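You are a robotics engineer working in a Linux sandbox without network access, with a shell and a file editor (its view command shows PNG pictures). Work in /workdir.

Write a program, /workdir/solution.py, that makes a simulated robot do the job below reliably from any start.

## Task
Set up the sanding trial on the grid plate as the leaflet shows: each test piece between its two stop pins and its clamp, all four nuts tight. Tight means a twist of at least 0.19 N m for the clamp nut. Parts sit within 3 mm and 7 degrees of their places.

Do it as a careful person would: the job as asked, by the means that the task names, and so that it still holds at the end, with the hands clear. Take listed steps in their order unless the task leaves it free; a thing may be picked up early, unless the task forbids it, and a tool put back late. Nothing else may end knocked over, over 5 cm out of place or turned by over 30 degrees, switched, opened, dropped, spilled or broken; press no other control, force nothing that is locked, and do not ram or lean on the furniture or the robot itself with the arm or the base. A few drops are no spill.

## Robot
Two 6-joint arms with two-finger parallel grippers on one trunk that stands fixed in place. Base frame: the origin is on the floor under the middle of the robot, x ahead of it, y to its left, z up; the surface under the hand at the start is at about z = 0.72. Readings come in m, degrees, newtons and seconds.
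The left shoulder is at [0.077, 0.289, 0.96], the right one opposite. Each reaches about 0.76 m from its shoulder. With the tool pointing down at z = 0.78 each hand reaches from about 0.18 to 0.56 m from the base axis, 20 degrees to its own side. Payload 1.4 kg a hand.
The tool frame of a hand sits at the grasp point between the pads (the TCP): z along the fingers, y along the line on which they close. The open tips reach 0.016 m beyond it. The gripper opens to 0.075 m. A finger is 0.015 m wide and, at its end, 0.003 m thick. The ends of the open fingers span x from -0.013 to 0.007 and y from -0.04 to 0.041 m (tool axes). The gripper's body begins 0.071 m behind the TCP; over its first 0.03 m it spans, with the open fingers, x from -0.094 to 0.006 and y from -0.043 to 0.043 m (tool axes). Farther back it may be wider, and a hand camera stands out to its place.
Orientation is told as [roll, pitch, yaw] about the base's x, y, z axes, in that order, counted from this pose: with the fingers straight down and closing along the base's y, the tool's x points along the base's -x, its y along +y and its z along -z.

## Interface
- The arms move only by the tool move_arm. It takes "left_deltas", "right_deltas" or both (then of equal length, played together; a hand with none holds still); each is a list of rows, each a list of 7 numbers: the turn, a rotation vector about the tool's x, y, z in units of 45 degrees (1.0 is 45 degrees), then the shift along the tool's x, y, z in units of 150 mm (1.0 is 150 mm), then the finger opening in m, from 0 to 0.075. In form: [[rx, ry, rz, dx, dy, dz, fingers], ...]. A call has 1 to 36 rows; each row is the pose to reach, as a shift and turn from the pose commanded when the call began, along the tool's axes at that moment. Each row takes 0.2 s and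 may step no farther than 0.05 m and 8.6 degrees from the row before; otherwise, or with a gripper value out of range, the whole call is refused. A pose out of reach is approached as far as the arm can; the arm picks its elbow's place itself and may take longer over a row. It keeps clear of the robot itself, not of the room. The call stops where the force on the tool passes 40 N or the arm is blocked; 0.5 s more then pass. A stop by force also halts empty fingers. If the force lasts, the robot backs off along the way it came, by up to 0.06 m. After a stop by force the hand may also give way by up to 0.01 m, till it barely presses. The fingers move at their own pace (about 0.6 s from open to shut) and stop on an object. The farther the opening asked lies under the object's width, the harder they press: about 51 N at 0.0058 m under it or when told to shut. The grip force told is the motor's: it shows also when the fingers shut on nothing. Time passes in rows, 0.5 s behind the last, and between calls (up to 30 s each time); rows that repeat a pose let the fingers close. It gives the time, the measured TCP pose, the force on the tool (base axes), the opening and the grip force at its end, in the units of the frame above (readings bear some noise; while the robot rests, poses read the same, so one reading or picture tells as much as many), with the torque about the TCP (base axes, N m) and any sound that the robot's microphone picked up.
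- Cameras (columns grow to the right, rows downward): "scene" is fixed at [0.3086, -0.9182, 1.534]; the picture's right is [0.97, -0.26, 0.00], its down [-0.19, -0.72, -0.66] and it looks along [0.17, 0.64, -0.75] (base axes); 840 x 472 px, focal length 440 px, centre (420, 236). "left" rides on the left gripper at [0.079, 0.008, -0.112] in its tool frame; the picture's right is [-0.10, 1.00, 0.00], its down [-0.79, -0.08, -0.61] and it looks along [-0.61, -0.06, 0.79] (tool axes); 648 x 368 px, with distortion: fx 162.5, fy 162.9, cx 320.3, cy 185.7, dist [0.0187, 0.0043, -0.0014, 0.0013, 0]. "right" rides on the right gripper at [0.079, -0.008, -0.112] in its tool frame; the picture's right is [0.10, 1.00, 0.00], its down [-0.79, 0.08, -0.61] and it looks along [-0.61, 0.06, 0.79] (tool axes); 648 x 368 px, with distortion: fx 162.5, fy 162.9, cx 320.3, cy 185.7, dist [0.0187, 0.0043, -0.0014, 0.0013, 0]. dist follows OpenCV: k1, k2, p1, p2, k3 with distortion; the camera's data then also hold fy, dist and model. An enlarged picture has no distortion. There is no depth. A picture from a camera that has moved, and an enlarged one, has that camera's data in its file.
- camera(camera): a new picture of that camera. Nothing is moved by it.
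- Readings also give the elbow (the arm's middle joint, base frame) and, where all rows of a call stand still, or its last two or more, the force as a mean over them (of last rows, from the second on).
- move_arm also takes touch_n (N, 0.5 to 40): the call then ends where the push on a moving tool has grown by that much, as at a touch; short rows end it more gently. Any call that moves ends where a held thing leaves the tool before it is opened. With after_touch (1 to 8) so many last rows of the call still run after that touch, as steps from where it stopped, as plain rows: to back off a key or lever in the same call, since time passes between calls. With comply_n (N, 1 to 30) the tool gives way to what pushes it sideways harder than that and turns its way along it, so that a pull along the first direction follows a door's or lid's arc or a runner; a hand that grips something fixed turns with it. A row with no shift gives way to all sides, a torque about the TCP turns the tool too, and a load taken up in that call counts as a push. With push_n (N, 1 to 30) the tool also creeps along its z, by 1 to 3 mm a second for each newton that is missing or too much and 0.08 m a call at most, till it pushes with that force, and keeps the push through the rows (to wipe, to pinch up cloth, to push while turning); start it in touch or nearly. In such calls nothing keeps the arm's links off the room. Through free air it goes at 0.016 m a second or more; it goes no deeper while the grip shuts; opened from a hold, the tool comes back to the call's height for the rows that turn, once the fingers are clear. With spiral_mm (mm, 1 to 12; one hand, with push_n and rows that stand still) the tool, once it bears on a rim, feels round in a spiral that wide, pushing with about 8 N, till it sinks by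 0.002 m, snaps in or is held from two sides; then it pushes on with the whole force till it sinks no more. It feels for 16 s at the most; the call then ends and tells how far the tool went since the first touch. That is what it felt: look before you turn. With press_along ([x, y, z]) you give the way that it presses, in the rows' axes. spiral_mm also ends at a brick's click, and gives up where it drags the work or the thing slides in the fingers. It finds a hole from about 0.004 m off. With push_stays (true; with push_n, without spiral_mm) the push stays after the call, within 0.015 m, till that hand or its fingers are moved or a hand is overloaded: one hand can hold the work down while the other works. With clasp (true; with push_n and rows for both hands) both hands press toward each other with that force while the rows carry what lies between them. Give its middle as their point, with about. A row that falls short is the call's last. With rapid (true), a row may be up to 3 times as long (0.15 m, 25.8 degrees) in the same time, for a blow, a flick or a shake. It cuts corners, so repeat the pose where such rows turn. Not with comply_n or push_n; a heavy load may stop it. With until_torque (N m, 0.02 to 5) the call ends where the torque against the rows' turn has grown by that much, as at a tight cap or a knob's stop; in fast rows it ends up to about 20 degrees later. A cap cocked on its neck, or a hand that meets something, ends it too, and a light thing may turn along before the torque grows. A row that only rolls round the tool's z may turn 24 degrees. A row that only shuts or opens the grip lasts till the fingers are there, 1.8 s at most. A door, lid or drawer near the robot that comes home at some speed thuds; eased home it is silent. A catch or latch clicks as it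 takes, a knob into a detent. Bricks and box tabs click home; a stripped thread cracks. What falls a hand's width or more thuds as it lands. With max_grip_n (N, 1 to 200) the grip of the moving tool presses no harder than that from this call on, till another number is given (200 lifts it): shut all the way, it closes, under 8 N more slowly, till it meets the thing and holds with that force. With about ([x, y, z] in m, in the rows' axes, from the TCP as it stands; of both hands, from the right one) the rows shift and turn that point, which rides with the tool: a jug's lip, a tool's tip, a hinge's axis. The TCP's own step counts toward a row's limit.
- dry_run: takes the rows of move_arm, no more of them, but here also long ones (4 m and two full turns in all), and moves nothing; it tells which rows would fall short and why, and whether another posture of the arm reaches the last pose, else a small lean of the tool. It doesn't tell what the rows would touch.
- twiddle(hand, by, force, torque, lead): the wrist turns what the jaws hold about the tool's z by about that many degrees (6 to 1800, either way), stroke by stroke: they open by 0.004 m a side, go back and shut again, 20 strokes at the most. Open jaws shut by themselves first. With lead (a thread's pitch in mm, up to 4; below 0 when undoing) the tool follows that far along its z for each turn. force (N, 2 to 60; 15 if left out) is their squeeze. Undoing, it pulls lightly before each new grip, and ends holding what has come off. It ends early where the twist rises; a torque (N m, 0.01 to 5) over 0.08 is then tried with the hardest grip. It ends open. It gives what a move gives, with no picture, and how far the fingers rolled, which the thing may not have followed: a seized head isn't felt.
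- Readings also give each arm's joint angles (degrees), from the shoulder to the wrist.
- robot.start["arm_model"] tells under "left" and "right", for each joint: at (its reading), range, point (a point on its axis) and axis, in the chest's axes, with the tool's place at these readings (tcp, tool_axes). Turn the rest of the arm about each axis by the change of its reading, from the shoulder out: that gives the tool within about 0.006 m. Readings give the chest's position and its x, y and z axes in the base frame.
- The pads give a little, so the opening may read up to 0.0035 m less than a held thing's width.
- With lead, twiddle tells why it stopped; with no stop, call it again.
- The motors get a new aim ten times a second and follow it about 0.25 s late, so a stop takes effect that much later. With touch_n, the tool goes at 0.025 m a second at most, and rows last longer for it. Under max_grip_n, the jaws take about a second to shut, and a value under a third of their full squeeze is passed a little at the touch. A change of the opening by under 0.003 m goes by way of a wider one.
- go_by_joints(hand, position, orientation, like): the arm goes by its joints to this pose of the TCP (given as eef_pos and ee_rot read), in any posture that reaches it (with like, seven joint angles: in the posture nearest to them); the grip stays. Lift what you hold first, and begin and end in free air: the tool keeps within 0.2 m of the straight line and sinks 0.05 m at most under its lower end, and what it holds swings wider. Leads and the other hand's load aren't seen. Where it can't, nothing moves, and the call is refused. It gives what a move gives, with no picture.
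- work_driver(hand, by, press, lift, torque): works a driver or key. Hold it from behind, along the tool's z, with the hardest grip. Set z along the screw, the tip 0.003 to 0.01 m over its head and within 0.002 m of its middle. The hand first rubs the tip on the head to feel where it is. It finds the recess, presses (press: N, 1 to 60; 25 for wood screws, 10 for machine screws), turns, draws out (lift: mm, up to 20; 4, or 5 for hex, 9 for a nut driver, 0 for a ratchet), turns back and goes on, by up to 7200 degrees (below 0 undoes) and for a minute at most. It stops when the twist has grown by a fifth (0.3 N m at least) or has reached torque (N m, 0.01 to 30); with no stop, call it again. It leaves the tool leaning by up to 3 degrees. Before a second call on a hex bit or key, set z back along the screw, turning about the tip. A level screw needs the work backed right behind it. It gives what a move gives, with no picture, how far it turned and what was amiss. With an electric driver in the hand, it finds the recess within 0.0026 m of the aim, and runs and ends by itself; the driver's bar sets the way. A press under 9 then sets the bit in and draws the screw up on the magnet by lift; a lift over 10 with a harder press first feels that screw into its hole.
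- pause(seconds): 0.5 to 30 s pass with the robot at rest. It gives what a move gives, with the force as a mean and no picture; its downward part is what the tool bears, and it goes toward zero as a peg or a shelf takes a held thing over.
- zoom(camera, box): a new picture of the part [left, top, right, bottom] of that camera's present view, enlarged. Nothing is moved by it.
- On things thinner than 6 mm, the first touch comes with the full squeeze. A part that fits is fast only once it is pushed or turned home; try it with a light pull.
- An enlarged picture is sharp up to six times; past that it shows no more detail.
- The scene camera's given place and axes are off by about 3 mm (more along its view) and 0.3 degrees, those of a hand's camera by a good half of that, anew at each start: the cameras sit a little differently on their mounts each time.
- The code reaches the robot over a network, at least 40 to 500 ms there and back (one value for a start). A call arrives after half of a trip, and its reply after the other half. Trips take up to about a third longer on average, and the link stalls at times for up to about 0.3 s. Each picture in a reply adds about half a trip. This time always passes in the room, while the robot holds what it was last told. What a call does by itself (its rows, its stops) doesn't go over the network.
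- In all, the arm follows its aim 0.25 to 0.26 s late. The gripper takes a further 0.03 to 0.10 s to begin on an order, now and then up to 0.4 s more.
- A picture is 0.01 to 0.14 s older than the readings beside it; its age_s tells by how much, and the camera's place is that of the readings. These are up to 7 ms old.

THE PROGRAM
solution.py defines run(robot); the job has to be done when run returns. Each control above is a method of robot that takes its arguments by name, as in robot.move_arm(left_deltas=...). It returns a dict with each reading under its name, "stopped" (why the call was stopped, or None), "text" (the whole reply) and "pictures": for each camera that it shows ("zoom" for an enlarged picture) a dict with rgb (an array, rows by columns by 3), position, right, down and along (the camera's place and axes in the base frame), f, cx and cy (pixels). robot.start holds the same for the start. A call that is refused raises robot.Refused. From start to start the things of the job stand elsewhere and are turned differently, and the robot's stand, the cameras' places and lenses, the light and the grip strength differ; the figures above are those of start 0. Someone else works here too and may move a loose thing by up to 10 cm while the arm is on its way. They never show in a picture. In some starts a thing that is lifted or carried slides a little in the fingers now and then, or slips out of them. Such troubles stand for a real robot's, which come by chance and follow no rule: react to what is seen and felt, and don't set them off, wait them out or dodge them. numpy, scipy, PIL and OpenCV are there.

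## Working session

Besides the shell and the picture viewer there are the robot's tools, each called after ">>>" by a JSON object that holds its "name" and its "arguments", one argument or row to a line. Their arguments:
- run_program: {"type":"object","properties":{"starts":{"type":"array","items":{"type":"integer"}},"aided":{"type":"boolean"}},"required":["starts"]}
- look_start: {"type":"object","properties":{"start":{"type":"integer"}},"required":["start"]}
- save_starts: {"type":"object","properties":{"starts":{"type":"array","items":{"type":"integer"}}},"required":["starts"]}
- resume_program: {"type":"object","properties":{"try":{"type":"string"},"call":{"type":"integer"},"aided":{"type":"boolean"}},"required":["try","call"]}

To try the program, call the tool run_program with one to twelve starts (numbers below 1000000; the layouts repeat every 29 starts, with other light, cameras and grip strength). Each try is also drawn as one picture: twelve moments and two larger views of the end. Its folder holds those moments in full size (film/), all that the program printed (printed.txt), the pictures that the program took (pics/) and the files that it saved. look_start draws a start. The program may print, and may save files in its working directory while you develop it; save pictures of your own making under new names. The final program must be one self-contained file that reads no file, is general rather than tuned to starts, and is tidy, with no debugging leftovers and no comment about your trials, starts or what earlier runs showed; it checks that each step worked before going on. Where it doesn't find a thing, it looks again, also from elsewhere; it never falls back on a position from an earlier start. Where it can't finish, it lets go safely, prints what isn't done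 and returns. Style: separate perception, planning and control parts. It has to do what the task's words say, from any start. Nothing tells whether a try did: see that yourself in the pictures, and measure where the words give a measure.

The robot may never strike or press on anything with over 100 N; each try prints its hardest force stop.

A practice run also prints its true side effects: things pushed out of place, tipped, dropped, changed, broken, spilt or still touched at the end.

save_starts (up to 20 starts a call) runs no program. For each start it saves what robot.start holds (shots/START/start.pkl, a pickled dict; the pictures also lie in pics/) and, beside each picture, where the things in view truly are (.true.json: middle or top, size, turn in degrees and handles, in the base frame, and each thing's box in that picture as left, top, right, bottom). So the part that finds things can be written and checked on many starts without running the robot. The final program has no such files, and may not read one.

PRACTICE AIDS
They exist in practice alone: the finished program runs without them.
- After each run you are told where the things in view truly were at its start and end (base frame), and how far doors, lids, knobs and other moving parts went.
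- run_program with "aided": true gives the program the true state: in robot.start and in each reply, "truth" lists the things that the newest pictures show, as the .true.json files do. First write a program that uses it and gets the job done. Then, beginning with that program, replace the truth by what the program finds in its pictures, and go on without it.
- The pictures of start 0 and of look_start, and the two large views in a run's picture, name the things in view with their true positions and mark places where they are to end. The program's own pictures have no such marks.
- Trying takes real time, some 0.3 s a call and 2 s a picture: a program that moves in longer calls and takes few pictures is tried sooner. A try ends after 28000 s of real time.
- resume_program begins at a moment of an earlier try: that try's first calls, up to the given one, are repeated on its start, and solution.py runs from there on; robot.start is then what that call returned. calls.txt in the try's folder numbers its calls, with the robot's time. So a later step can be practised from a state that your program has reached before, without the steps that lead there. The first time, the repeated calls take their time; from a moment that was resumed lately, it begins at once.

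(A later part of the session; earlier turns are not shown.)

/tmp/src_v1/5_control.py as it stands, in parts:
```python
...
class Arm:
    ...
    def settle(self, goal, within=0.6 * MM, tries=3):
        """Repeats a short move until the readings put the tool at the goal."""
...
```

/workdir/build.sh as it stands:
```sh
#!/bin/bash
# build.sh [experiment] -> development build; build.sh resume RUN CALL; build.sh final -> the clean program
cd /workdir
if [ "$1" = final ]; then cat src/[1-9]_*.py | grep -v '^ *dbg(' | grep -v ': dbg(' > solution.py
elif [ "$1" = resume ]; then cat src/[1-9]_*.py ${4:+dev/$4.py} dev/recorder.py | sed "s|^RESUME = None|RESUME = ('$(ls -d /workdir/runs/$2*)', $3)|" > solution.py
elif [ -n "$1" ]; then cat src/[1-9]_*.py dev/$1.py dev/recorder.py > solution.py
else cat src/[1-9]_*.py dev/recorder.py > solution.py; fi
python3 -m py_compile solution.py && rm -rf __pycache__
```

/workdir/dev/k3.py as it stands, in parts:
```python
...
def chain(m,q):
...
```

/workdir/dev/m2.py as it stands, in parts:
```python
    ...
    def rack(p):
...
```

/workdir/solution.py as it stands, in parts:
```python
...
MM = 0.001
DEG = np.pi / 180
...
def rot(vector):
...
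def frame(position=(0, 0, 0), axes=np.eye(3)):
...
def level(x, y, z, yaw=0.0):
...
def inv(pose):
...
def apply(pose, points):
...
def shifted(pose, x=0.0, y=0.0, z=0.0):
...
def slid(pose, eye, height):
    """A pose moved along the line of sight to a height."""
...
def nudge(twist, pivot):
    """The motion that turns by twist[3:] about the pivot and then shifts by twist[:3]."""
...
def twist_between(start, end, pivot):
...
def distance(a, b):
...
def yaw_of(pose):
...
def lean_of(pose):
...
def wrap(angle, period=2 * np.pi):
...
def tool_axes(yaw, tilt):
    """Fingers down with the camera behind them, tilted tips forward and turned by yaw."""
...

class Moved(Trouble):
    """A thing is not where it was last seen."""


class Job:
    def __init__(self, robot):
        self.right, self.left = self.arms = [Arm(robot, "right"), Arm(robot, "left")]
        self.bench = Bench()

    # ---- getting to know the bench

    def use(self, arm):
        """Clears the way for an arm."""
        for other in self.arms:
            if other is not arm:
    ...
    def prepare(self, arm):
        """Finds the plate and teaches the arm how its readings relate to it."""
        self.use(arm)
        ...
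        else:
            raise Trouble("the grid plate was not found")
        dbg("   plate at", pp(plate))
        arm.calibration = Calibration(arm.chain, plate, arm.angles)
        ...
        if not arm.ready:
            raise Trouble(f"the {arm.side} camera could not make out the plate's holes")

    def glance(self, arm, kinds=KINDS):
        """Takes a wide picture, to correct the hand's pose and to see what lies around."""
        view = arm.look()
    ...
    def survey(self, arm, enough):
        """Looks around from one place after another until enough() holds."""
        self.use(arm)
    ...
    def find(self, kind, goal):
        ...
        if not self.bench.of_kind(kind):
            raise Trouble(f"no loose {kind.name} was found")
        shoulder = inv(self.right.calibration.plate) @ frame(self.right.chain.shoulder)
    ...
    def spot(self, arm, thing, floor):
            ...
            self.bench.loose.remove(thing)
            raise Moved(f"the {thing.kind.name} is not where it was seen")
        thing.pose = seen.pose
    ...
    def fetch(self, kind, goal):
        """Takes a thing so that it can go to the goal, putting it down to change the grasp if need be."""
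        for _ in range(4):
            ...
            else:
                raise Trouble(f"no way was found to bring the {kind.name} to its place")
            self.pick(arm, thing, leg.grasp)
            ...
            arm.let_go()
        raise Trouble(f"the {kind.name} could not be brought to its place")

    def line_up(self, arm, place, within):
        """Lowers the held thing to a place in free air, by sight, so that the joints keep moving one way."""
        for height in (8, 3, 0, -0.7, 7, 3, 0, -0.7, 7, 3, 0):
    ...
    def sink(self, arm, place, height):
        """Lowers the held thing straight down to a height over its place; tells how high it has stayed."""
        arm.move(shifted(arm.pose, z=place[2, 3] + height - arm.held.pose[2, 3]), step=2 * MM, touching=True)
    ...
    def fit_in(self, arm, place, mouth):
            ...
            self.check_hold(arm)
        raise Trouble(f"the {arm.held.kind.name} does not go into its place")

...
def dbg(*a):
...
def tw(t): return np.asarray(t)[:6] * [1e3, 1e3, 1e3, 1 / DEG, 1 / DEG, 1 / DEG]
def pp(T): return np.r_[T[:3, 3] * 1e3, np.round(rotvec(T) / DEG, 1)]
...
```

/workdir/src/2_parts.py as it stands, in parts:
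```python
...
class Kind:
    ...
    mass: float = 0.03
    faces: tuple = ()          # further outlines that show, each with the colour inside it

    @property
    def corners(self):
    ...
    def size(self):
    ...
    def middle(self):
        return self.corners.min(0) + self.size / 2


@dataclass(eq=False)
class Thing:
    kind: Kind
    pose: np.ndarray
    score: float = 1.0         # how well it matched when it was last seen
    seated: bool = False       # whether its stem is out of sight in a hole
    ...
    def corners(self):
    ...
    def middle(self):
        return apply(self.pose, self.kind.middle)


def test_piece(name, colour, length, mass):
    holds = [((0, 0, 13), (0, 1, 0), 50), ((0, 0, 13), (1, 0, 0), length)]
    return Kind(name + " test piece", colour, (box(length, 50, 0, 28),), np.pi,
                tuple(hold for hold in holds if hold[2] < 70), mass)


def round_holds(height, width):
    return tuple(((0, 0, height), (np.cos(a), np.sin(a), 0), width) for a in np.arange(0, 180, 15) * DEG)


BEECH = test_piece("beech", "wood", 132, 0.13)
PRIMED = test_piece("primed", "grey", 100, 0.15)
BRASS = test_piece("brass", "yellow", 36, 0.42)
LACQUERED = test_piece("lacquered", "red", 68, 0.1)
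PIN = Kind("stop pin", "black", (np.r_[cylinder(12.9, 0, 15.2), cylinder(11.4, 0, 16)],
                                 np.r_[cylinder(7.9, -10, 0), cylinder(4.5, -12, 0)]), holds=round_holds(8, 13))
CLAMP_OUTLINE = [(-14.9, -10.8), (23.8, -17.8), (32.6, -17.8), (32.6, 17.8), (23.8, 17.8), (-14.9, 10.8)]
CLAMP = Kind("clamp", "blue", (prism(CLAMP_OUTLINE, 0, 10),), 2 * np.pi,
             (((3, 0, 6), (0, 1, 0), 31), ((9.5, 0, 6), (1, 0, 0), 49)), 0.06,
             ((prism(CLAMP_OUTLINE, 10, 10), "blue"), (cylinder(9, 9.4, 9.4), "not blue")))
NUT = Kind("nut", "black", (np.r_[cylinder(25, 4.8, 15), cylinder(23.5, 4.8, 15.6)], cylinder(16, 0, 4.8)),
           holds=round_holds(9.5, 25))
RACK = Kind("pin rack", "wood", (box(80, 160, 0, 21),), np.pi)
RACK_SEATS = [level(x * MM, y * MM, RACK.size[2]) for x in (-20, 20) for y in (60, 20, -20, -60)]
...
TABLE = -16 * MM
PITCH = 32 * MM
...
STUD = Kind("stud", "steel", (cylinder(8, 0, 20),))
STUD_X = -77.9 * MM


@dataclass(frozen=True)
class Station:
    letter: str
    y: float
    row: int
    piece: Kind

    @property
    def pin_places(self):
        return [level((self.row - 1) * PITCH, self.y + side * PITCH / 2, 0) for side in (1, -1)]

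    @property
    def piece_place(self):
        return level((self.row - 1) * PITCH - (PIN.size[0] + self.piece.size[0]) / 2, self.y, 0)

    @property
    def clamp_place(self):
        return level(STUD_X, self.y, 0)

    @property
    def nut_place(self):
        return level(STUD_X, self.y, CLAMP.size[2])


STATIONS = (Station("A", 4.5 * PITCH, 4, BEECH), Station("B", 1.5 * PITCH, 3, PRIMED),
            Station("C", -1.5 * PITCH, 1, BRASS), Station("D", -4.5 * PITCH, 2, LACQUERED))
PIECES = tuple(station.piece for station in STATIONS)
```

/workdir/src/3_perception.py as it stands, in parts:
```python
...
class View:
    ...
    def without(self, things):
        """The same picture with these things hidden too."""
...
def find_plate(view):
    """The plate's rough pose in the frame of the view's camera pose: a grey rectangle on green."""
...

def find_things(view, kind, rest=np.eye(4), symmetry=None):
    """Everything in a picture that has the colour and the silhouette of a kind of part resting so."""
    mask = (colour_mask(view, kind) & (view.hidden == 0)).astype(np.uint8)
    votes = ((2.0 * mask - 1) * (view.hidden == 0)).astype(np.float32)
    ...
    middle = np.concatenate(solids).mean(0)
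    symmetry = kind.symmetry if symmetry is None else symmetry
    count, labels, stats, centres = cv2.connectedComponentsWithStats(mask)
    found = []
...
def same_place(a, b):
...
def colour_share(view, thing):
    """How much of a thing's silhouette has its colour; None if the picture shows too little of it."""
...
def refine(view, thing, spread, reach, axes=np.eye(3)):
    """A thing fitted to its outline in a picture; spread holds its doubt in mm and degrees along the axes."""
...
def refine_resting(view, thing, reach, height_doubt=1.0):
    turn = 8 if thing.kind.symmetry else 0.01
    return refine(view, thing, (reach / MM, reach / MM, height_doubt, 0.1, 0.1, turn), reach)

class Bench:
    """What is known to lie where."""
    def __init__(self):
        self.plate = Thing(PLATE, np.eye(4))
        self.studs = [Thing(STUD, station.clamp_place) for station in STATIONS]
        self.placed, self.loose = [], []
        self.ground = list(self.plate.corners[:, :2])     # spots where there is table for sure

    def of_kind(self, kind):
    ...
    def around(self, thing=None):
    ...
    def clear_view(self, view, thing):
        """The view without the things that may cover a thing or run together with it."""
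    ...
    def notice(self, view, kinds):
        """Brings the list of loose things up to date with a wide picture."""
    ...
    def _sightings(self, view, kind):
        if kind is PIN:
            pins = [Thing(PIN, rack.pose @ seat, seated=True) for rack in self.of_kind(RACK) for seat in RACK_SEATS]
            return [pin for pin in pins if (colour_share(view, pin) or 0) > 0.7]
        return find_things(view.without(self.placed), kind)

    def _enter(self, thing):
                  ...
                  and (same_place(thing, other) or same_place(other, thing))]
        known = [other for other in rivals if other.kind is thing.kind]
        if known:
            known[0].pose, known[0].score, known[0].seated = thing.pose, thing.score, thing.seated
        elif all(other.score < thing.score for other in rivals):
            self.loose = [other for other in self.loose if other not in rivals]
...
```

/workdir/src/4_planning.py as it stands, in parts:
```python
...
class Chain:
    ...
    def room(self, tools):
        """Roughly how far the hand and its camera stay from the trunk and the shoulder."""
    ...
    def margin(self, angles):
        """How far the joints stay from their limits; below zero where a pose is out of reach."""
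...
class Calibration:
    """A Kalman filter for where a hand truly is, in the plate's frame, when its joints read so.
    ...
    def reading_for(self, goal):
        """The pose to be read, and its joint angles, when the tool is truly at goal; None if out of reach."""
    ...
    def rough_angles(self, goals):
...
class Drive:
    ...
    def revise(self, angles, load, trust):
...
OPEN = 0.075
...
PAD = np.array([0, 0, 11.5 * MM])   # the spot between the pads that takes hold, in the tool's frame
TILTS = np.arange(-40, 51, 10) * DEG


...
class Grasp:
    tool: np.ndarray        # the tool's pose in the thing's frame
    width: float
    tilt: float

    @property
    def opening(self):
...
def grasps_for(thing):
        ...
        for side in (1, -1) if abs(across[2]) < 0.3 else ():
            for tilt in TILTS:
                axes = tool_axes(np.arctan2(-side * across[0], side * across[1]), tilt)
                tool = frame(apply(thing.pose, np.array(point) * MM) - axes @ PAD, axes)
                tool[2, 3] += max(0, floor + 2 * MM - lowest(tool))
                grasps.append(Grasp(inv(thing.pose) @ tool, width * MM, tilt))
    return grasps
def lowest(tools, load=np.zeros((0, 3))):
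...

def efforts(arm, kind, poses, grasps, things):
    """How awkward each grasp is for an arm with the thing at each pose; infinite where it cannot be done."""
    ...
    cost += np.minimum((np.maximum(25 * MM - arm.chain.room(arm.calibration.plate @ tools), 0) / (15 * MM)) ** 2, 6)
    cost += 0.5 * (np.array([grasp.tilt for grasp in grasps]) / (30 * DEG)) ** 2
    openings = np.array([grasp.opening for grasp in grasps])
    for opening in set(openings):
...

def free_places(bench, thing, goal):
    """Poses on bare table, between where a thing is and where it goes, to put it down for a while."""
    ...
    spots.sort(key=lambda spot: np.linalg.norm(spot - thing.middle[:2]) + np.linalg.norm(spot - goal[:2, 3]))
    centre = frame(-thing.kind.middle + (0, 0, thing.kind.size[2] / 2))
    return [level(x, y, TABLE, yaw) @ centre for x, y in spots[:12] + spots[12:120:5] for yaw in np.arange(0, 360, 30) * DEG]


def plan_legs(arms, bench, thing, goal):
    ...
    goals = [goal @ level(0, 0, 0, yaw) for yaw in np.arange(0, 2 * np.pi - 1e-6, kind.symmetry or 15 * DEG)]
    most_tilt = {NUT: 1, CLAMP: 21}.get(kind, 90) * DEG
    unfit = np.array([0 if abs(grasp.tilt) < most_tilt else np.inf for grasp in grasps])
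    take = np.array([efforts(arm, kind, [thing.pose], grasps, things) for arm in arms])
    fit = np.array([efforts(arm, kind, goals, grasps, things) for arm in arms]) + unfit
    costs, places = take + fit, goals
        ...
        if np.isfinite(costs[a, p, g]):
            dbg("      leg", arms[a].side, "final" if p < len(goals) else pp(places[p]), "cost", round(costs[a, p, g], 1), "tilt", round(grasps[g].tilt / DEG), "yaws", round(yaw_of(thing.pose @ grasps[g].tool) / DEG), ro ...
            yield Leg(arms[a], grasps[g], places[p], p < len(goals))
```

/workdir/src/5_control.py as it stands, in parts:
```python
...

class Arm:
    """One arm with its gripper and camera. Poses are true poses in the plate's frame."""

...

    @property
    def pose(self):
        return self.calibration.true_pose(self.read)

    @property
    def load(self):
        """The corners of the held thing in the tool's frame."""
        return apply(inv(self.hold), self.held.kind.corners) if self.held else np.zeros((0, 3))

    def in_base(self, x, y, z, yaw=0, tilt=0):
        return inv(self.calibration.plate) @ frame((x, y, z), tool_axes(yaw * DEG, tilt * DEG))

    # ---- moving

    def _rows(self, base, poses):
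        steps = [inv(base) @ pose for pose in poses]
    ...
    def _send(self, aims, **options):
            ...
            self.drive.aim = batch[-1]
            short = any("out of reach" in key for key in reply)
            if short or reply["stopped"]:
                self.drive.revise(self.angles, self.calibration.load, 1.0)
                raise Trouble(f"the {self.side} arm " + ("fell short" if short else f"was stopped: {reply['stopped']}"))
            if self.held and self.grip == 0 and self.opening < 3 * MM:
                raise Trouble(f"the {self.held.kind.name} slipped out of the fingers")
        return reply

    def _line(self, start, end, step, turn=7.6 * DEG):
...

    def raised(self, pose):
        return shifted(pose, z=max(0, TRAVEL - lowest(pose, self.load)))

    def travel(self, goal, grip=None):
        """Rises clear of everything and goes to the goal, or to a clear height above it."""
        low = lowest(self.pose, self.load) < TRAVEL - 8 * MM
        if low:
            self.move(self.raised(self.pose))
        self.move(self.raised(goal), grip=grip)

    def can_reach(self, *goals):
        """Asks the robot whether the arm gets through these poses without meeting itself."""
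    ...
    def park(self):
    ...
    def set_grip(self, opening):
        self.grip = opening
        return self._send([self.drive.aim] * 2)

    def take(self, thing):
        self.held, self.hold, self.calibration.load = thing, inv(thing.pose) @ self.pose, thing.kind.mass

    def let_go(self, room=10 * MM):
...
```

```bash
cd /workdir && cp -r src src_bak_021 && python3 - <<'EOF'
def edit(p, *pairs):
    s=open(p).read()
    for a,b in pairs:
        assert s.count(a)==1, (p, a, s.count(a))
        s=s.replace(a,b)
    open(p,'w').write(s)

edit('src/2_parts.py',
('''    faces: tuple = ()          # further outlines that show, each with the colour inside it
''','''    faces: tuple = ()          # further outlines that show, each with the colour inside it
    leans: tuple = (0,)        # the angles, in degrees, at which it can rest on a level
'''),
('''        return self.corners.min(0) + self.size / 2

''','''        return self.corners.min(0) + self.size / 2

    def resting(self, lean=0):
        """Its pose when it rests at this lean with its middle over the origin."""
        axes = rot((0, lean * DEG, 0))
        return frame((*-(axes @ self.middle)[:2], -(self.corners @ axes[2]).min()), axes)

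'''),
('''        return apply(self.pose, self.kind.middle)

''','''        return apply(self.pose, self.kind.middle)

    @property
    def upright(self):
        return lean_of(self.pose) < 20 * DEG

    @property
    def symmetry(self):
        return self.kind.symmetry or (0.0 if abs(self.pose[2, 2]) > 0.94 else 2 * np.pi)

    def turned_from(self, pose):
        return wrap(yaw_of(self.pose) - yaw_of(pose), self.symmetry) if self.symmetry else 0.0

'''),
("holds=round_holds(8, 13))","\n           holds=round_holds(9.5, 13), leans=(90, 180))"),
("           holds=round_holds(9.5, 25))","           holds=round_holds(9.5, 25), leans=(0, 47, 90, 180))"),
('''@dataclass(frozen=True)
class Station:
    letter: str
    y: float
    row: int
    piece: Kind

    @property
    def pin_places(self):
        return [level((self.row - 1) * PITCH, self.y + side * PITCH / 2, 0) for side in (1, -1)]

    @property
    def piece_place(self):
        return level((self.row - 1) * PITCH - (PIN.size[0] + self.piece.size[0]) / 2, self.y, 0)

    @property
    def clamp_place(self):
        return level(STUD_X, self.y, 0)

    @property
    def nut_place(self):
        return level(STUD_X, self.y, CLAMP.size[2])


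STATIONS = (Station("A", 4.5 * PITCH, 4, BEECH), Station("B", 1.5 * PITCH, 3, PRIMED),
            Station("C", -1.5 * PITCH, 1, BRASS), Station("D", -4.5 * PITCH, 2, LACQUERED))
PIECES = tuple(station.piece for station in STATIONS)
''','''# Each station's letter, its middle line, the row of its pins and its test piece.
STATIONS = (("A", 4.5 * PITCH, 4, BEECH), ("B", 1.5 * PITCH, 3, PRIMED),
            ("C", -1.5 * PITCH, 1, BRASS), ("D", -4.5 * PITCH, 2, LACQUERED))
PIECES = tuple(piece for *_, piece in STATIONS)


@dataclass(frozen=True, eq=False)
class Step:
    letter: str
    kind: Kind
    place: np.ndarray


def leaflet_steps():
    """All that is to be done, in the leaflet's order."""
    pins, pieces, clamps, nuts = [], [], [], []
    for letter, y, row, piece in STATIONS:
        x = (row - 1) * PITCH
        pins += [Step(letter, PIN, level(x, y + side * PITCH / 2, 0)) for side in (1, -1)]
        pieces.append(Step(letter, piece, level(x - (PIN.size[0] + piece.size[0]) / 2, y, 0)))
        clamps.append(Step(letter, CLAMP, level(STUD_X, y, 0)))
        nuts.append(Step(letter, NUT, level(STUD_X, y, CLAMP.size[2])))
    return pins + pieces + clamps + nuts
'''))
s=open('src/2_parts.py').read().replace("-12, 0)]), \n","-12, 0)]),\n").replace("STUD_X = -77.9 * MM\n\n\n#","STUD_X = -77.9 * MM\n\n#"); open('src/2_parts.py','w').write(s)

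edit('src/3_perception.py',
('''def find_things(view, kind, rest=np.eye(4), symmetry=None):
    """Everything in a picture that has the colour and the silhouette of a kind of part resting so."""
''','''def find_things(view, kind, lean=0):
    """Everything in a picture that has the colour and the silhouette of a kind of part resting at a lean."""
    rest = kind.resting(lean)
'''),
("    symmetry = kind.symmetry if symmetry is None else symmetry\n","    symmetry = Thing(kind, rest).symmetry\n"),
("    turn = 8 if thing.kind.symmetry else 0.01\n","    turn = 8 if thing.symmetry else 0.01\n"),
("[Thing(STUD, station.clamp_place) for station in STATIONS]","[Thing(STUD, level(STUD_X, y, 0)) for _, y, _, _ in STATIONS]"),
("        self.placed, self.loose = [], []\n","        self.placed, self.loose = [], []\n        self.fallen = set()                               # the kinds of which one may lie tipped over\n"),
('''        if kind is PIN:
            pins = [Thing(PIN, rack.pose @ seat, seated=True) for rack in self.of_kind(RACK) for seat in RACK_SEATS]
            return [pin for pin in pins if (colour_share(view, pin) or 0) > 0.7]
        return find_things(view.without(self.placed), kind)
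''','''        racks = self.of_kind(RACK) if kind is PIN else []
        seated = [Thing(PIN, rack.pose @ seat, seated=True) for rack in racks for seat in RACK_SEATS]
        seated = [pin for pin in seated if (colour_share(view, pin) or 0) > 0.7]
        leans = [lean for lean in kind.leans if lean == 0 or kind in self.fallen]
        return seated + [thing for lean in leans for thing in find_things(view.without(self.placed + seated), kind, lean)]
'''),
('''        known = [other for other in rivals if other.kind is thing.kind]
        if known:
            known[0].pose, known[0].score, known[0].seated = thing.pose, thing.score, thing.seated
''','''        known = [other for other in rivals if other.kind is thing.kind and abs(lean_of(other.pose) - lean_of(thing.pose)) < 20 * DEG]
        if known:
            old = known[0]
            spare = yaw_of(thing.pose) - yaw_of(old.pose) - thing.turned_from(old.pose)
            old.pose, old.score, old.seated = nudge(np.r_[np.zeros(5), -spare], thing.middle) @ thing.pose, thing.score, thing.seated
'''))

edit('src/4_planning.py',
("TILTS = np.arange(-40, 51, 10) * DEG\n",""),
('''    width: float
    tilt: float

''','''    width: float

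'''),
('''            for tilt in TILTS:
''','''            for tilt in np.arange(-40, 51, 10 if thing.upright else 5) * DEG:
'''),
("width * MM, tilt))","width * MM))"),
('''def efforts(arm, kind, poses, grasps, things):''','''def efforts(arm, kind, poses, grasps, things, most_tilt=60 * DEG):'''),
('''    cost += 0.5 * (np.array([grasp.tilt for grasp in grasps]) / (30 * DEG)) ** 2
''','''    tilts = np.arccos(np.clip(-tools[..., 2, 2], -1, 1))
    cost += np.where(tilts < most_tilt, 0.5 * (tilts / (30 * DEG)) ** 2, np.inf)
'''),
('''def free_places(bench, thing, goal):''','''def free_places(bench, thing, goal, lean=0):'''),
('''    centre = frame(-thing.kind.middle + (0, 0, thing.kind.size[2] / 2))
    return [level(x, y, TABLE, yaw) @ centre for x, y in spots[:12] + spots[12:120:5] for yaw in np.arange(0, 360, 30) * DEG]
''','''    rest = thing.kind.resting(lean)
    return [level(x, y, TABLE, yaw) @ rest for x, y in spots[:12] + spots[12:120:5] for yaw in np.arange(0, 360, 30) * DEG]
'''),
('''    most_tilt = {NUT: 1, CLAMP: 21}.get(kind, 90) * DEG
    unfit = np.array([0 if abs(grasp.tilt) < most_tilt else np.inf for grasp in grasps])
''','''    most_tilt = {NUT: 5, CLAMP: 25}.get(kind, 60) * DEG
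'''),
("efforts(arm, kind, goals, grasps, things) for arm in arms]) + unfit","efforts(arm, kind, goals, grasps, things, most_tilt) for arm in arms])"),
('''"tilt", round(grasps[g].tilt / DEG), ''','''"tilts", [round(np.arctan2(-T[2, 0], -T[2, 2]) / DEG) for T in (thing.pose @ grasps[g].tool, places[p] @ grasps[g].tool)], '''),
)
open('src/4_planning.py','a').write('''

def turning_range(arm, place, tool):
    """The widest run of a nut's turns, clockwise, that an arm can follow with the tool so placed on it."""
    tools = lambda turns: np.array([place @ level(0, 0, 0, turn) @ tool for turn in turns])
    outward = (place - inv(arm.calibration.plate) @ frame(arm.chain.shoulder))[:2, 3]
    turns = np.arctan2(outward[1], outward[0]) - yaw_of(place @ tool) + np.arange(140, -141, -5) * DEG
    easy = ((arm.chain.margin(arm.calibration.rough_angles(tools(turns))) > 7 * DEG)
            & (arm.chain.room(arm.calibration.plate @ tools(turns)) > 5 * MM))
    runs = np.split(np.arange(len(turns)), np.flatnonzero(np.diff(easy)) + 1)
    return turns[max(runs, key=lambda run: easy[run].sum())]

''')

edit('src/5_control.py',
('''class Arm:
''','''class Moved(Trouble):
    """A thing is not where it was last seen."""


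class Lost(Trouble):
    """A thing has got away, near the pose that it last had."""

    def __init__(self, thing, how):
        super().__init__(f"the {thing.kind.name} {how}")
        self.thing = thing


class Arm:
'''),
('''            short = any("out of reach" in key for key in reply)
            if short or reply["stopped"]:
                self.drive.revise(self.angles, self.calibration.load, 1.0)
                raise Trouble(f"the {self.side} arm " + ("fell short" if short else f"was stopped: {reply['stopped']}"))
            if self.held and self.grip == 0 and self.opening < 3 * MM:
                raise Trouble(f"the {self.held.kind.name} slipped out of the fingers")
        return reply
''','''            stop = reply["stopped"] or ""
            if stop:
                self.drive.aim = self.read
            if self.held and ("left the tool" in stop or self.opening < 3 * MM):
                thing = self.held
                self.let_go()
                raise Lost(thing, "slipped out of the fingers")
            if "torque grew" in stop:
                return
            if stop:
                raise Trouble(f"the {self.side} arm was {stop}")
            if any("out of reach" in key for key in reply):
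                self.drive.revise(self.angles, self.calibration.load, 1.0)
                raise Trouble(f"the {self.side} arm fell short")
'''),
('''        return self._send([self.drive.aim] * 2)''','''        self._send([self.drive.aim] * 2)'''),
('''    def raised(self, pose):
        return shifted(pose, z=max(0, TRAVEL - lowest(pose, self.load)))

    def travel(self, goal, grip=None):
        """Rises clear of everything and goes to the goal, or to a clear height above it."""
        low = lowest(self.pose, self.load) < TRAVEL - 8 * MM
        if low:
            self.move(self.raised(self.pose))
''','''    def raised(self, pose):
        return shifted(pose, z=max(0, TRAVEL - lowest(pose, self.load)))

    def rise(self):
        if lowest(self.pose, self.load) < TRAVEL - 8 * MM:
            self.move(shifted(self.pose, z=8 * MM), self.raised(self.pose), step=8 * MM)

    def travel(self, goal, grip=None):
        """Rises clear of everything and goes to the goal, or to a clear height above it."""
        self.rise()
'''),
)
EOF
cat > src/6_job.py <<'EOF'
# ======================================================================================
# The job
# ======================================================================================

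THREAD_LEAD = 1.25 * MM
SLACK_TORQUE, TIGHT_TORQUE = 0.16, 0.38     # N m as the wrist reads them, its own friction included

# Where the hands look from, in the base frame: x, y, z, yaw and tilt.
LOOKOUTS = {
    "right": [(0.32, -0.22, 0.96, 0, 10), (0.30, -0.50, 0.96, -10, 5), (0.46, -0.50, 0.96, -10, 20),
              (0.32, -0.68, 0.96, -30, 15), (0.48, -0.25, 0.96, 0, 20), (0.26, -0.36, 0.93, 0, -15)],
    "left": [(0.32, 0.04, 0.96, -25, 15), (0.30, 0.22, 0.96, 0, 5), (0.48, 0.10, 0.96, -20, 25),
             (0.42, 0.34, 0.96, 0, 15), (0.26, 0.12, 0.93, -20, -15)],
}
KINDS = (RACK, PIN, CLAMP, NUT) + PIECES


class Job:
    def __init__(self, robot):
        self.robot = robot
        self.right, self.left = self.arms = [Arm(robot, "right"), Arm(robot, "left")]
        self.bench = Bench()
        self.steps = leaflet_steps()
        self.done = {}

    # ---- getting to know the bench

    def use(self, arm):
        """Clears the way for an arm."""
        for other in self.arms:
            if other is not arm:
                other.park()

    def prepare(self, arm):
        """Finds the plate and teaches the arm how its readings relate to it."""
        self.use(arm)
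        mounted = False
        for spot in LOOKOUTS[arm.side]:
            arm.travel(arm.in_base(*spot), grip=OPEN)
            mounted = mounted or arm.fix_mount()
            plate = find_plate(arm.look())
            if plate is not None:
                break
        else:
            raise Trouble("the grid plate was not found")
        dbg("   plate at", pp(plate))
        arm.calibration = Calibration(arm.chain, plate, arm.angles)
        for x, y, z, turn, tilt in ((0, 0.12, 0.12, 0, 10), (0, 0.12, 0.08, 55, 0), (0.04, 0.08, 0.08, 0, 35),
                                    (-0.02, 0.12, 0.07, -55, 0), (-0.06, 0.14, 0.07, 0, -15)):
            goal = arm.facing((x, y * arm.outward, z), turn * DEG, tilt * DEG)
            if arm.calibration.reading_for(goal):
                arm.travel(goal)
                arm.ready |= arm.fix_on_plate(arm.look(), [])
                mounted = mounted or arm.fix_mount()
        if not arm.ready:
            raise Trouble(f"the {arm.side} camera could not make out the plate's holes")

    def glance(self, arm, kinds=KINDS):
        """Takes a wide picture, to correct the hand's pose and to see what lies around."""
        view, held = arm.look(), [arm.held] * bool(arm.held)
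        arm.fix_on_plate(view, self.bench.placed + self.bench.loose + held)
        if kinds:
            self.bench.notice(view.without(held), kinds)

    def survey(self, arm, enough, least=0):
        """Looks around from one place after another until enough() holds."""
        for count, spot in enumerate(LOOKOUTS[arm.side]):
            if count >= least and enough():
                break
            self.use(arm)
            arm.travel(arm.in_base(*spot), grip=OPEN)
            self.glance(arm)
        for t in self.bench.loose: dbg("   knows", t.kind.name, pp(arm.calibration.plate @ frame(t.middle, t.pose[:3, :3])), round(t.score, 2))

    def look_over(self, point):
        """Brings one camera after another to where it sees a point well, and yields its arm."""
        for turn, height in ((0, 0.07), (60, 0.09), (-60, 0.09)):
            for arm in sorted(self.arms, key=lambda arm: np.linalg.norm(arm.shoulder - point) - 0.1 * (not arm.parked)):
                goals = [shifted(arm.facing((*point[:2], height), turn * DEG, tilt * DEG) @ frame((0, 0, 0)), z=0) for tilt in (0, 20, 40, -20)]
                goals = [goal for goal in goals if arm.is_easy(goal)]
                if goals:
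                    self.use(arm)
                    arm.travel(goals[0], grip=OPEN)
                    yield arm
                    break

    def look_for(self, lost):
        """Looks for a thing that has got away, around where it last was."""
        self.bench.fallen.add(lost.kind)
        for arm in self.look_over(lost.middle):
            self.glance(arm)
            for t in self.bench.of_kind(lost.kind): dbg("   knows", t.kind.name, pp(frame(t.middle, t.pose[:3, :3])), round(t.score, 2))
            if len(self.bench.of_kind(lost.kind)) >= self.wanted(lost.kind):
                break

    def wanted(self, kind):
        return sum(step.kind is kind for step in self.steps if step not in self.done)

    def find(self, kind, goal):
        """A loose thing of a kind: a fallen one first, else the handiest."""
        for _ in range(2):
            for arm in self.arms[::-1] if kind in PIECES else self.arms:
                if not self.bench.of_kind(kind):
                    self.survey(arm, lambda: self.bench.of_kind(kind))
            if self.bench.of_kind(kind):
                return min(self.bench.of_kind(kind), key=lambda thing: np.linalg.norm(thing.middle - self.right.shoulder)
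                           + 0.3 * distance(thing.pose, goal) + thing.upright)
            self.bench.fallen.add(kind)
        raise Trouble(f"no loose {kind.name} was found")

    # ---- taking and carrying

    def spot(self, arm, thing, height):
        """Measures a thing that lies before the hand at about this height."""
        view = self.bench.clear_view(arm.look_closely(thing), thing)
        start = Thing(thing.kind, slid(thing.pose, view.pose, height), seated=thing.seated)
        seen = max((refine_resting(view, start, reach * MM) for reach in (3, 7)), key=lambda t: t.score)
        dbg("      spot", tw(twist_between(thing.pose, seen.pose, thing.middle)), round(seen.score, 2), "z", round(seen.pose[2, 3] / MM, 1))
        if seen.score < 0.55:
            self.bench.loose.remove(thing)
            raise Moved(f"the {thing.kind.name} is not where it was seen")
        thing.pose = seen.pose

    def pick(self, arm, thing, grasp):
        planned = Thing(thing.kind, thing.pose)
        arm.travel(thing.pose @ grasp.tool, grip=grasp.opening)
        self.glance(arm)
        if (thing not in self.bench.loose or not same_place(thing, planned) or abs(thing.turned_from(planned.pose)) > 15 * DEG
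                or clearance((thing.pose @ grasp.tool)[None], grasp.opening, self.bench.around(thing))[0] < -1 * MM):
            raise Moved(f"the {thing.kind.name} is not where it was seen")
        height = thing.pose[2, 3]
        self.spot(arm, thing, height)
        goal = thing.pose @ grasp.tool
        arm.move(shifted(goal, z=thing.corners[:, 2].max() + 5 * MM - lowest(goal)))
        self.spot(arm, thing, height)
        arm.settle(thing.pose @ grasp.tool, 1.5 * MM)
        self.spot(arm, thing, height)
        before = inv(thing.pose) @ arm.pose
        arm.set_grip(0)
        dbg("      closed", arm.opening, arm.force)
        self.bench.loose.remove(thing)
        if abs(arm.opening - grasp.width) > 6 * MM:
            arm.set_grip(grasp.opening)
            raise Lost(thing, "was missed by the fingers")
        arm.take(thing, before @ frame((0, apply(inv(before), thing.kind.middle)[1], 0)))
        self.check_hold(arm)
        thing.seated = False
        arm.move(shifted(arm.pose, z=15 * MM), arm.raised(arm.pose), step=5 * MM)
        dbg("      lifted", arm.opening, arm.force)

    def check_hold(self, arm):
        """Measures how the thing sits in the fingers, where it may have slid."""
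        thing = arm.held
        view, swivel = arm.look_closely(thing), 4.0 if thing.kind is CLAMP else 1.0
        seen = refine(view, thing, (1.0, 0.7, 0.7, 1.0, 0.7, swivel), 4 * MM, arm.pose[:3, :3])
        slid_on = refine(view, thing, (2.5, 0.7, 4.0, 1.5, 8.0, swivel), 8 * MM, arm.pose[:3, :3])
        for t in (seen, slid_on): dbg("      hold", tw(twist_between(inv(arm.hold), inv(arm.pose) @ t.pose, apply(inv(arm.pose), thing.middle))), round(t.score, 2))
        if slid_on.score > seen.score + 0.12:
            seen = slid_on
        if seen.score > 0.5:
            arm.take(thing, inv(seen.pose) @ arm.pose)

    def fetch(self, kind, goal):
        """Takes a thing so that it can go to the goal, putting it down to change the grasp if need be."""
        for _ in range(4):
            thing = self.find(kind, goal)
            for leg in plan_legs(self.arms, self.bench, thing, goal):
                arm, start, end = leg.arm, thing.pose @ leg.grasp.tool, leg.place @ leg.grasp.tool
                self.use(arm)
                arm.rise()
                low = shifted(start, x=-8 * MM, z=-8 * MM)
                if arm.can_reach(arm.raised(start), low, arm.raised(start), arm.raised(end), end):
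                    break
            else:
                raise Trouble(f"no way was found to bring the {kind.name} to its place")
            self.pick(arm, thing, leg.grasp)
            if leg.final:
                return arm, leg.place
            self.put_down(arm, leg.place)
        raise Trouble(f"the {kind.name} could not be brought to its place")

    def bring(self, arm, place):
        arm.travel(place @ arm.hold)
        self.glance(arm)
        self.check_hold(arm)

    def put_down(self, arm, place):
        """Puts the held thing on the table."""
        thing = arm.held
        self.bring(arm, place)
        arm.move(shifted(place, z=7 * MM) @ arm.hold)
        self.sink(arm, place, -4 * MM)
        arm.let_go()
        thing.pose = frame((*thing.pose[:2, 3], place[2, 3]), place[:3, :3])
        self.bench.loose.append(thing)
        arm.rise()

    # ---- fitting

    def line_up(self, arm, place, within):
        """Lowers the held thing to a place in free air, by sight, so that the joints keep moving one way."""
        for count, height in enumerate((7, 3, 0, -0.7, 7, 3, 0, -0.7, 7, 3, 0)):
            arm.move(shifted(place, z=height * MM) @ arm.hold, step=6 * MM)
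            self.glance(arm, ())
            miss = twist_between(arm.held.pose, place, place[:3, 3])
            dbg("      line up", height, tw(miss), arm.force)
            if height < 4 and np.linalg.norm(miss[:2]) < within + 0.08 * MM * count and np.linalg.norm(miss[3:]) < 1 * DEG:
                return

    def sink(self, arm, place, height):
        """Lowers the held thing straight down to a height over its place; tells how high it has stayed."""
        arm.move(shifted(arm.pose, z=place[2, 3] + height - arm.held.pose[2, 3]), step=2 * MM, touching=True)
        dbg("      sink", round(height / MM), tw(twist_between(place, arm.held.pose, place[:3, 3])), arm.force)
        return arm.held.pose[2, 3] - place[2, 3]

    def fit_in(self, arm, place, mouth, is_in):
        """Lowers the held thing into a hole or over a stud, met at the height of mouth, until is_in() holds."""
        self.bring(arm, place)
        for attempt in range(8):
            aside = 0.7 * np.sqrt(attempt) * MM * np.array([np.cos(2.4 * attempt), np.sin(2.4 * attempt)])
            self.line_up(arm, shifted(place, *aside, mouth + 3 * MM), 0.7 * MM)
            if is_in(self.sink(arm, place, mouth - 8 * MM)):
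                return
            arm.move(shifted(arm.pose, z=place[2, 3] + mouth + 12 * MM - arm.held.pose[2, 3]), step=5 * MM)
            self.check_hold(arm)
        raise Trouble(f"the {arm.held.kind.name} does not go into its place")

    def slide_home(self, arm, place, mouth):
        self.fit_in(arm, place, mouth, lambda height: height < mouth - 4 * MM
                    and any(self.sink(arm, place, -depth * MM) < 3 * MM for depth in (3, 7)))

    def lay_against_pins(self, arm, place):
        self.bring(arm, place)
        arm.move(shifted(place, x=-5 * MM, z=24 * MM) @ arm.hold)
        self.line_up(arm, shifted(place, x=-3 * MM, z=4 * MM), 1.0 * MM)
        arm.move(shifted(place, x=1 * MM, z=2 * MM) @ arm.hold, step=1 * MM, touching=True)
        self.sink(arm, place, -3 * MM)

    def measure(self, arm, kind, place, height=0.0):
        """The thing that is expected at a place, as the camera finds it there."""
        self.glance(arm, ())
        thing = Thing(kind, shifted(place, z=height), seated=kind is PIN)
        view = self.bench.clear_view(arm.look_closely(thing), thing)
        spread = (3, 3, 0.3, 0.1, 0.1, 5) if kind in PIECES else (0.5, 0.5, 3, 0.1, 0.1, 5 if kind is CLAMP else 0.01)
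        seen = max((refine(view, thing, spread, reach * MM) for reach in (3, 7)), key=lambda t: t.score)
        dbg("   measured", kind.name, tw(twist_between(place, seen.pose, place[:3, 3])), round(seen.score, 2))
        return seen

    def accept(self, seen, step):
        """Books a thing as placed if it sits well within the tolerance, else as loose or lost."""
        if seen.score < 0.45:
            raise Lost(seen, "is not to be seen at its place")
        if np.linalg.norm((seen.pose - step.place)[:3, 3]) > 2.3 * MM or abs(seen.turned_from(step.place)) > 4.5 * DEG:
            self.bench.loose.append(seen)
            raise Moved(f"the {seen.kind.name} does not sit well")
        self.bench.placed.append(seen)
        self.done[step] = seen

    # ---- tightening

    def stroke(self, arm, tools):
        """Turns the held nut through these tool poses; tells whether it has become tight."""
        def ahead():
            yaws = np.unwrap([yaw_of(tool) for tool in tools])
            return tools[np.argmin(np.abs(wrap(yaws - yaw_of(arm.pose)))) + 1:]

        left = tools[1:]
        while left:
            arm.move(left[0], touching=True)
            dbg("         twist", round(yaw_of(arm.pose) / DEG), arm.torque, arm.force)
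            if arm.torque[2] > TIGHT_TORQUE:
                return True
            left = left[1:]
            if left and arm.torque[2] < SLACK_TORQUE:
                arm.move(*left[::-1][::3][::-1], touching=True, until_torque=0.27)
                left = ahead()
                dbg("         twist", round(yaw_of(arm.pose) / DEG), arm.torque, arm.force)
        return False

    def screw_on(self, arm, place):
        """Sets the held nut on its stud and turns it, stroke by stroke, until it is tight."""
        nut, mouth = arm.held, STUD.size[2] - place[2, 3]
        turns = turning_range(arm, place, arm.hold)
        self.bring(arm, place)
        for cut in (0, 3, 6, 10):
            turns = turns[cut:len(turns) - cut]
            if len(turns) < 9:
                raise Trouble(f"the {arm.side} hand has no room to turn the nut")
            if arm.can_reach(*[shifted(place, z=mouth) @ level(0, 0, 0, turn) @ arm.hold for turn in turns[::4]]):
                break
        dbg("      turns", (turns[[0, -1]] + yaw_of(place @ arm.hold)) / DEG)
        self.fit_in(arm, place @ level(0, 0, 0, turns[0]), mouth, lambda height: height < mouth - 1.2 * MM)
        height, upright = nut.pose[2, 3] - place[2, 3], level(0, 0, 9.5 * MM, yaw_of(arm.hold)) @ frame(tool_axes(0, 0) @ -PAD, tool_axes(0, 0))
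        gain = THREAD_LEAD * (turns[0] - turns[-1]) / (2 * np.pi)
        for _ in range(int(1.5 * mouth / gain)):
            tools = [shifted(place, z=height - 3 * MM) @ level(0, 0, 0, turn) @ arm.hold for turn in turns]
            tight = self.stroke(arm, tools)
            height = nut.pose[2, 3] - place[2, 3]
            dbg("      stroke", tight, tw(twist_between(place, nut.pose, place[:3, 3]))[:5], arm.force, arm.opening)
            arm.move(arm.pose, touching=True)
            arm.let_go(14 * MM)
            if tight:
                return
            tools = [shifted(place, z=height + 2 * MM) @ level(0, 0, 0, turn) @ upright for turn in turns]
            arm.move(*tools[::3][::-1])
            seen = self.measure(arm, NUT, place, height)
            if seen.score < 0.45:
                raise Lost(seen, "has come off its stud")
            height = seen.pose[2, 3] - place[2, 3]
            arm.settle(shifted(place, z=height) @ level(0, 0, 0, turns[0]) @ upright, 1.2 * MM)
            arm.set_grip(0)
            arm.take(nut, upright)
        raise Trouble("the nut does not get tight")

    # ---- the steps

    def carry_out(self, step):
        arm, place = self.fetch(step.kind, step.place)
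        if step.kind is PIN:
            self.slide_home(arm, place, -PIN.corners[:, 2].min())
        elif step.kind is CLAMP:
            self.slide_home(arm, place, STUD.size[2])
        elif step.kind is NUT:
            self.screw_on(arm, place)
        else:
            self.lay_against_pins(arm, place)
        arm.let_go()
        arm.rise()
        self.accept(self.measure(arm, step.kind, place), step)

    def free_hands(self):
        """Puts down on the table whatever a hand still holds, and lifts the hands clear."""
        for arm in self.arms:
            arm.rise()
            if arm.held:
                thing = arm.held
                places = free_places(self.bench, thing, thing.pose)
                costs = efforts(arm, thing.kind, places, [Grasp(arm.hold, arm.opening)], self.bench.around())[:, 0]
                self.put_down(arm, places[np.argmin(costs + 3 * np.array([distance(p, thing.pose) for p in places]))])

    def attempt(self, step):
        """Carries a step out, starting it anew when it goes wrong."""
        lost = None
        for _ in range(8):
            dbg("STEP", step.kind.name, step.letter)
            try:
                self.free_hands()
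                if lost:
                    self.look_for(lost)
                lost = None
                return self.carry_out(step)
            except (Trouble, self.robot.Refused) as trouble:
                dbg("!!", trouble)
                lost, reason = getattr(trouble, "thing", lost), trouble
        raise Trouble(reason)

    def do(self):
        self.prepare(self.left)
        self.survey(self.left, lambda: all(self.bench.of_kind(kind) for kind in PIECES), 3)
        self.prepare(self.right)
        self.survey(self.right, lambda: all(len(self.bench.of_kind(k)) >= self.wanted(k) for k in (PIN, CLAMP, NUT)), 3)
        for step in self.steps:
            self.attempt(step)


def run(robot):
    job = Job(robot)
    for part in (job.do, job.free_hands, lambda: job.use(None)):
        try:
            part()
        except (Trouble, robot.Refused) as trouble:
            print("Stopped:", trouble)
    for step in job.steps:
        if step not in job.done:
            print(f"Not done: {step.kind.name} at {step.letter}")
EOF
python3 - <<'EOF'
def edit(p, *pairs):
    s=open(p).read()
    for a,b in pairs:
        assert s.count(a)==1, (p, a, s.count(a))
        s=s.replace(a,b)
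    open(p,'w').write(s)
edit('/workdir/src/6_job.py',("shifted(arm.facing((*point[:2], height), turn * DEG, tilt * DEG) @ frame((0, 0, 0)), z=0)","arm.facing((*point[:2], height), turn * DEG, tilt * DEG)"))
edit('/workdir/src/5_control.py',
('''    # ---- moving
''','''    @property
    def shoulder(self):
        return apply(inv(self.calibration.plate), self.chain.shoulder)

    def facing(self, point, turn, tilt):
        """The tool at a point, with the camera looking away from the shoulder but for a turn."""
        x, y, _ = point - self.shoulder
        return frame(point, tool_axes(np.arctan2(y, x) + turn, tilt))

    def is_easy(self, tools):
        return ((self.chain.margin(self.calibration.rough_angles(tools)) > 7 * DEG)
                & (self.chain.room(self.calibration.plate @ tools) > 5 * MM))

    # ---- moving
'''),
('''    def raised(self, pose):''','''    def settle(self, goal, within):
        """Goes to a near goal, and tries again while the joints' friction keeps the hand off it."""
        for _ in range(4):
            self.move(goal, step=6 * MM)
            dbg("      settle", tw(twist_between(self.pose, goal, self.pose[:3, 3])), self.force)
            if np.linalg.norm((self.pose - goal)[:3, 3]) < within:
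                break

    def raised(self, pose):'''),
('''    def take(self, thing):
        self.held, self.hold, self.calibration.load = thing, inv(thing.pose) @ self.pose, thing.kind.mass
''','''    def take(self, thing, hold):
        self.held, self.hold, self.calibration.load = thing, hold, thing.kind.mass
        thing.pose = self.pose @ inv(hold)
'''))
edit('/workdir/src/4_planning.py',
('''    tools = lambda turns: np.array([place @ level(0, 0, 0, turn) @ tool for turn in turns])
    outward = (place - inv(arm.calibration.plate) @ frame(arm.chain.shoulder))[:2, 3]
    turns = np.arctan2(outward[1], outward[0]) - yaw_of(place @ tool) + np.arange(140, -141, -5) * DEG
    easy = ((arm.chain.margin(arm.calibration.rough_angles(tools(turns))) > 7 * DEG)
            & (arm.chain.room(arm.calibration.plate @ tools(turns)) > 5 * MM))
''','''    turns = yaw_of(arm.facing(place[:3, 3], 0, 0)) - yaw_of(place @ tool) + np.arange(140, -141, -5) * DEG
    easy = arm.is_easy(np.array([place @ level(0, 0, 0, turn) @ tool for turn in turns]))
'''))
EOF
./build.sh && python3 -m pyflakes solution.py 2>/dev/null | head; python3 dev/replay.py runs/019_start3 2>&1 | tail -30
```

```text
#1 2s          move miss [ 0.64  0.6  -0.19  0.28  0.08  0.04] way 97 [0.2 0.3 1.3]
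#2 4s          move miss [-0.3  -0.64 -1.02  0.25  0.09  0.01] way 59 [-3.4  4.1 -2.8]
#3 4s    mount [  79.42    6.33 -118.95  -27.8   -30.8    91.8 ] 0.68
#4 4s    plate at [ 448. -188.  736.    0.    0.    0.]
#5 8s          move miss [ 2.87 -0.27 -1.4  -0.2   0.02  0.1 ] way 265 [-2.8  1.  -0.1]
#6 8s       plate [15.9  -7.88 -6.7   1.51  1.66 -0.36] sd [0.2  0.11 0.15] 0.9 40
#7 15s          move miss [-84.31 489.61 -55.73  -2.2   15.85  59.85] way 275 [1.2 1.6 0.7]
END call 8: recorded move_arm, now camera
```

```bash
cd /workdir && head -32 runs/019*/dbg.txt | cut -c1-200
```

```text
#1 2s          move miss [ 0.64  0.6  -0.19  0.28  0.08  0.04] way 97 [0.2 0.3 1.3]
#2 4s          move miss [-0.3  -0.64 -1.02  0.25  0.09  0.01] way 59 [-3.4  4.1 -2.8]
#3 4s    mount [  79.42    6.33 -118.95  -27.8   -30.8    91.8 ] 0.68
#4 4s    plate at [ 448. -188.  736.    0.    0.    0.]
#5 8s          move miss [ 2.87 -0.27 -1.4  -0.2   0.02  0.1 ] way 265 [-2.8  1.  -0.1]
#6 8s       plate [15.9  -7.88 -6.7   1.51  1.66 -0.36] sd [0.2  0.11 0.15] 0.9 40
#7 15s          move miss [-3.97 -0.75  2.96  0.06  0.08 -0.1 ] way 700 [1.2 1.6 0.7]
#8 18s          move miss [-1.57  0.78 -2.2  -0.48  0.34 -0.19] way 338 [6.1 0.2 2.4]
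#9 18s    mount [  78.49   -8.21 -116.8   -30.1   -27.1    81.1 ] 0.77
#10 18s    plate at [ 464. -208.  736.    0.    0.   -2.]
#11 22s          move miss [ 2.11 -0.59 -0.94  0.26 -0.45  0.32] way 207 [-7.4  2.5 -0.5]
#12 22s       plate [ 4.91  8.98 -2.92 -0.44  0.64 -0.34] sd [0.33 0.19 0.29] 0.53 45
#13 25s          move miss [ 1.49  1.15  2.4  -0.09 -0.08  0.13] way 43 [-0.4 -0.1 -0.7]
#14 25s       plate [-2.74 -0.15 -0.32 -0.68 -0.17 -0.01] sd [0.27 0.2  0.27] 0.76 23
#15 29s          move miss [-2.18  0.51 -0.88  0.13  0.47  0.08] way 56 [ 2.6  0.2 -1.3]
#16 29s       plate [-1.47 -1.61  2.07 -0.38 -0.12 -0.18] sd [0.15 0.1  0.12] 0.97 44
#17 33s          move miss [ 1.68 -0.77  0.16 -0.25 -0.62 -0.28] way 74 [-2.2  1.2  0.2]
#18 33s       plate [-0.94 -0.44 -0.07  0.44 -0.06 -0.17] sd [0.15 0.14 0.21] 0.96 28
#19 37s          move miss [-0.35 -1.17  0.33  0.2   0.37 -0.04] way 47 [10.  -1.8 -2.2]
#20 37s       plate [ 0.25 -0.7   0.71  0.04  0.19 -0.2 ] sd [0.2  0.17 0.34] 0.73 26
#21 40s          move miss [ 1.23  0.19  1.12  0.12  0.14 -0.26] way 213 [ 1.1 -0.5  0.9]
#22 40s       plate [-1.43  1.31 -1.78  0.31  0.61  0.06] sd [0.47 0.41 0.48] 0.93 33
#23 44s          move miss [ 1.09 -1.34  1.28 -0.33 -0.26  0.48] way 285 [-0.7  1.4 -0.1]
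#24 44s       plate [-1.45 -1.32 -0.4  -0.89  0.31  0.17] sd [0.63 0.43 0.53] 0.68 31
#25 47s          move miss [ 0.18 -1.51 -0.78  0.11 -0.2  -0.33] way 160 [1.1 0.2 0.7]
#26 47s       plate [ 0.37 -0.34  0.74 -0.39 -0.09  0.19] sd [0.41 0.21 0.47] 0.61 40
#26 47s    knows nut [ 366.62 -598.31  732.6     0.      0.     -0.7 ] 0.96
#26 47s    knows beech test piece [417.19  34.84 738.84  -0.    -0.     4.7 ] 0.97
#26 47s    knows primed test piece [373.73 150.25 738.84   0.     0.   167.9 ] 0.87
#26 47s    knows pin rack [ 618.65 -556.5   735.36    0.     -0.    159.2 ] 0.85
#26 47s    knows clamp [ 298.42 -523.21  729.83   -0.     -0.    -12.5 ] 0.97
#26 47s    knows clamp [ 325.   -457.04  729.83    0.     -0.     21.7 ] 0.99
```

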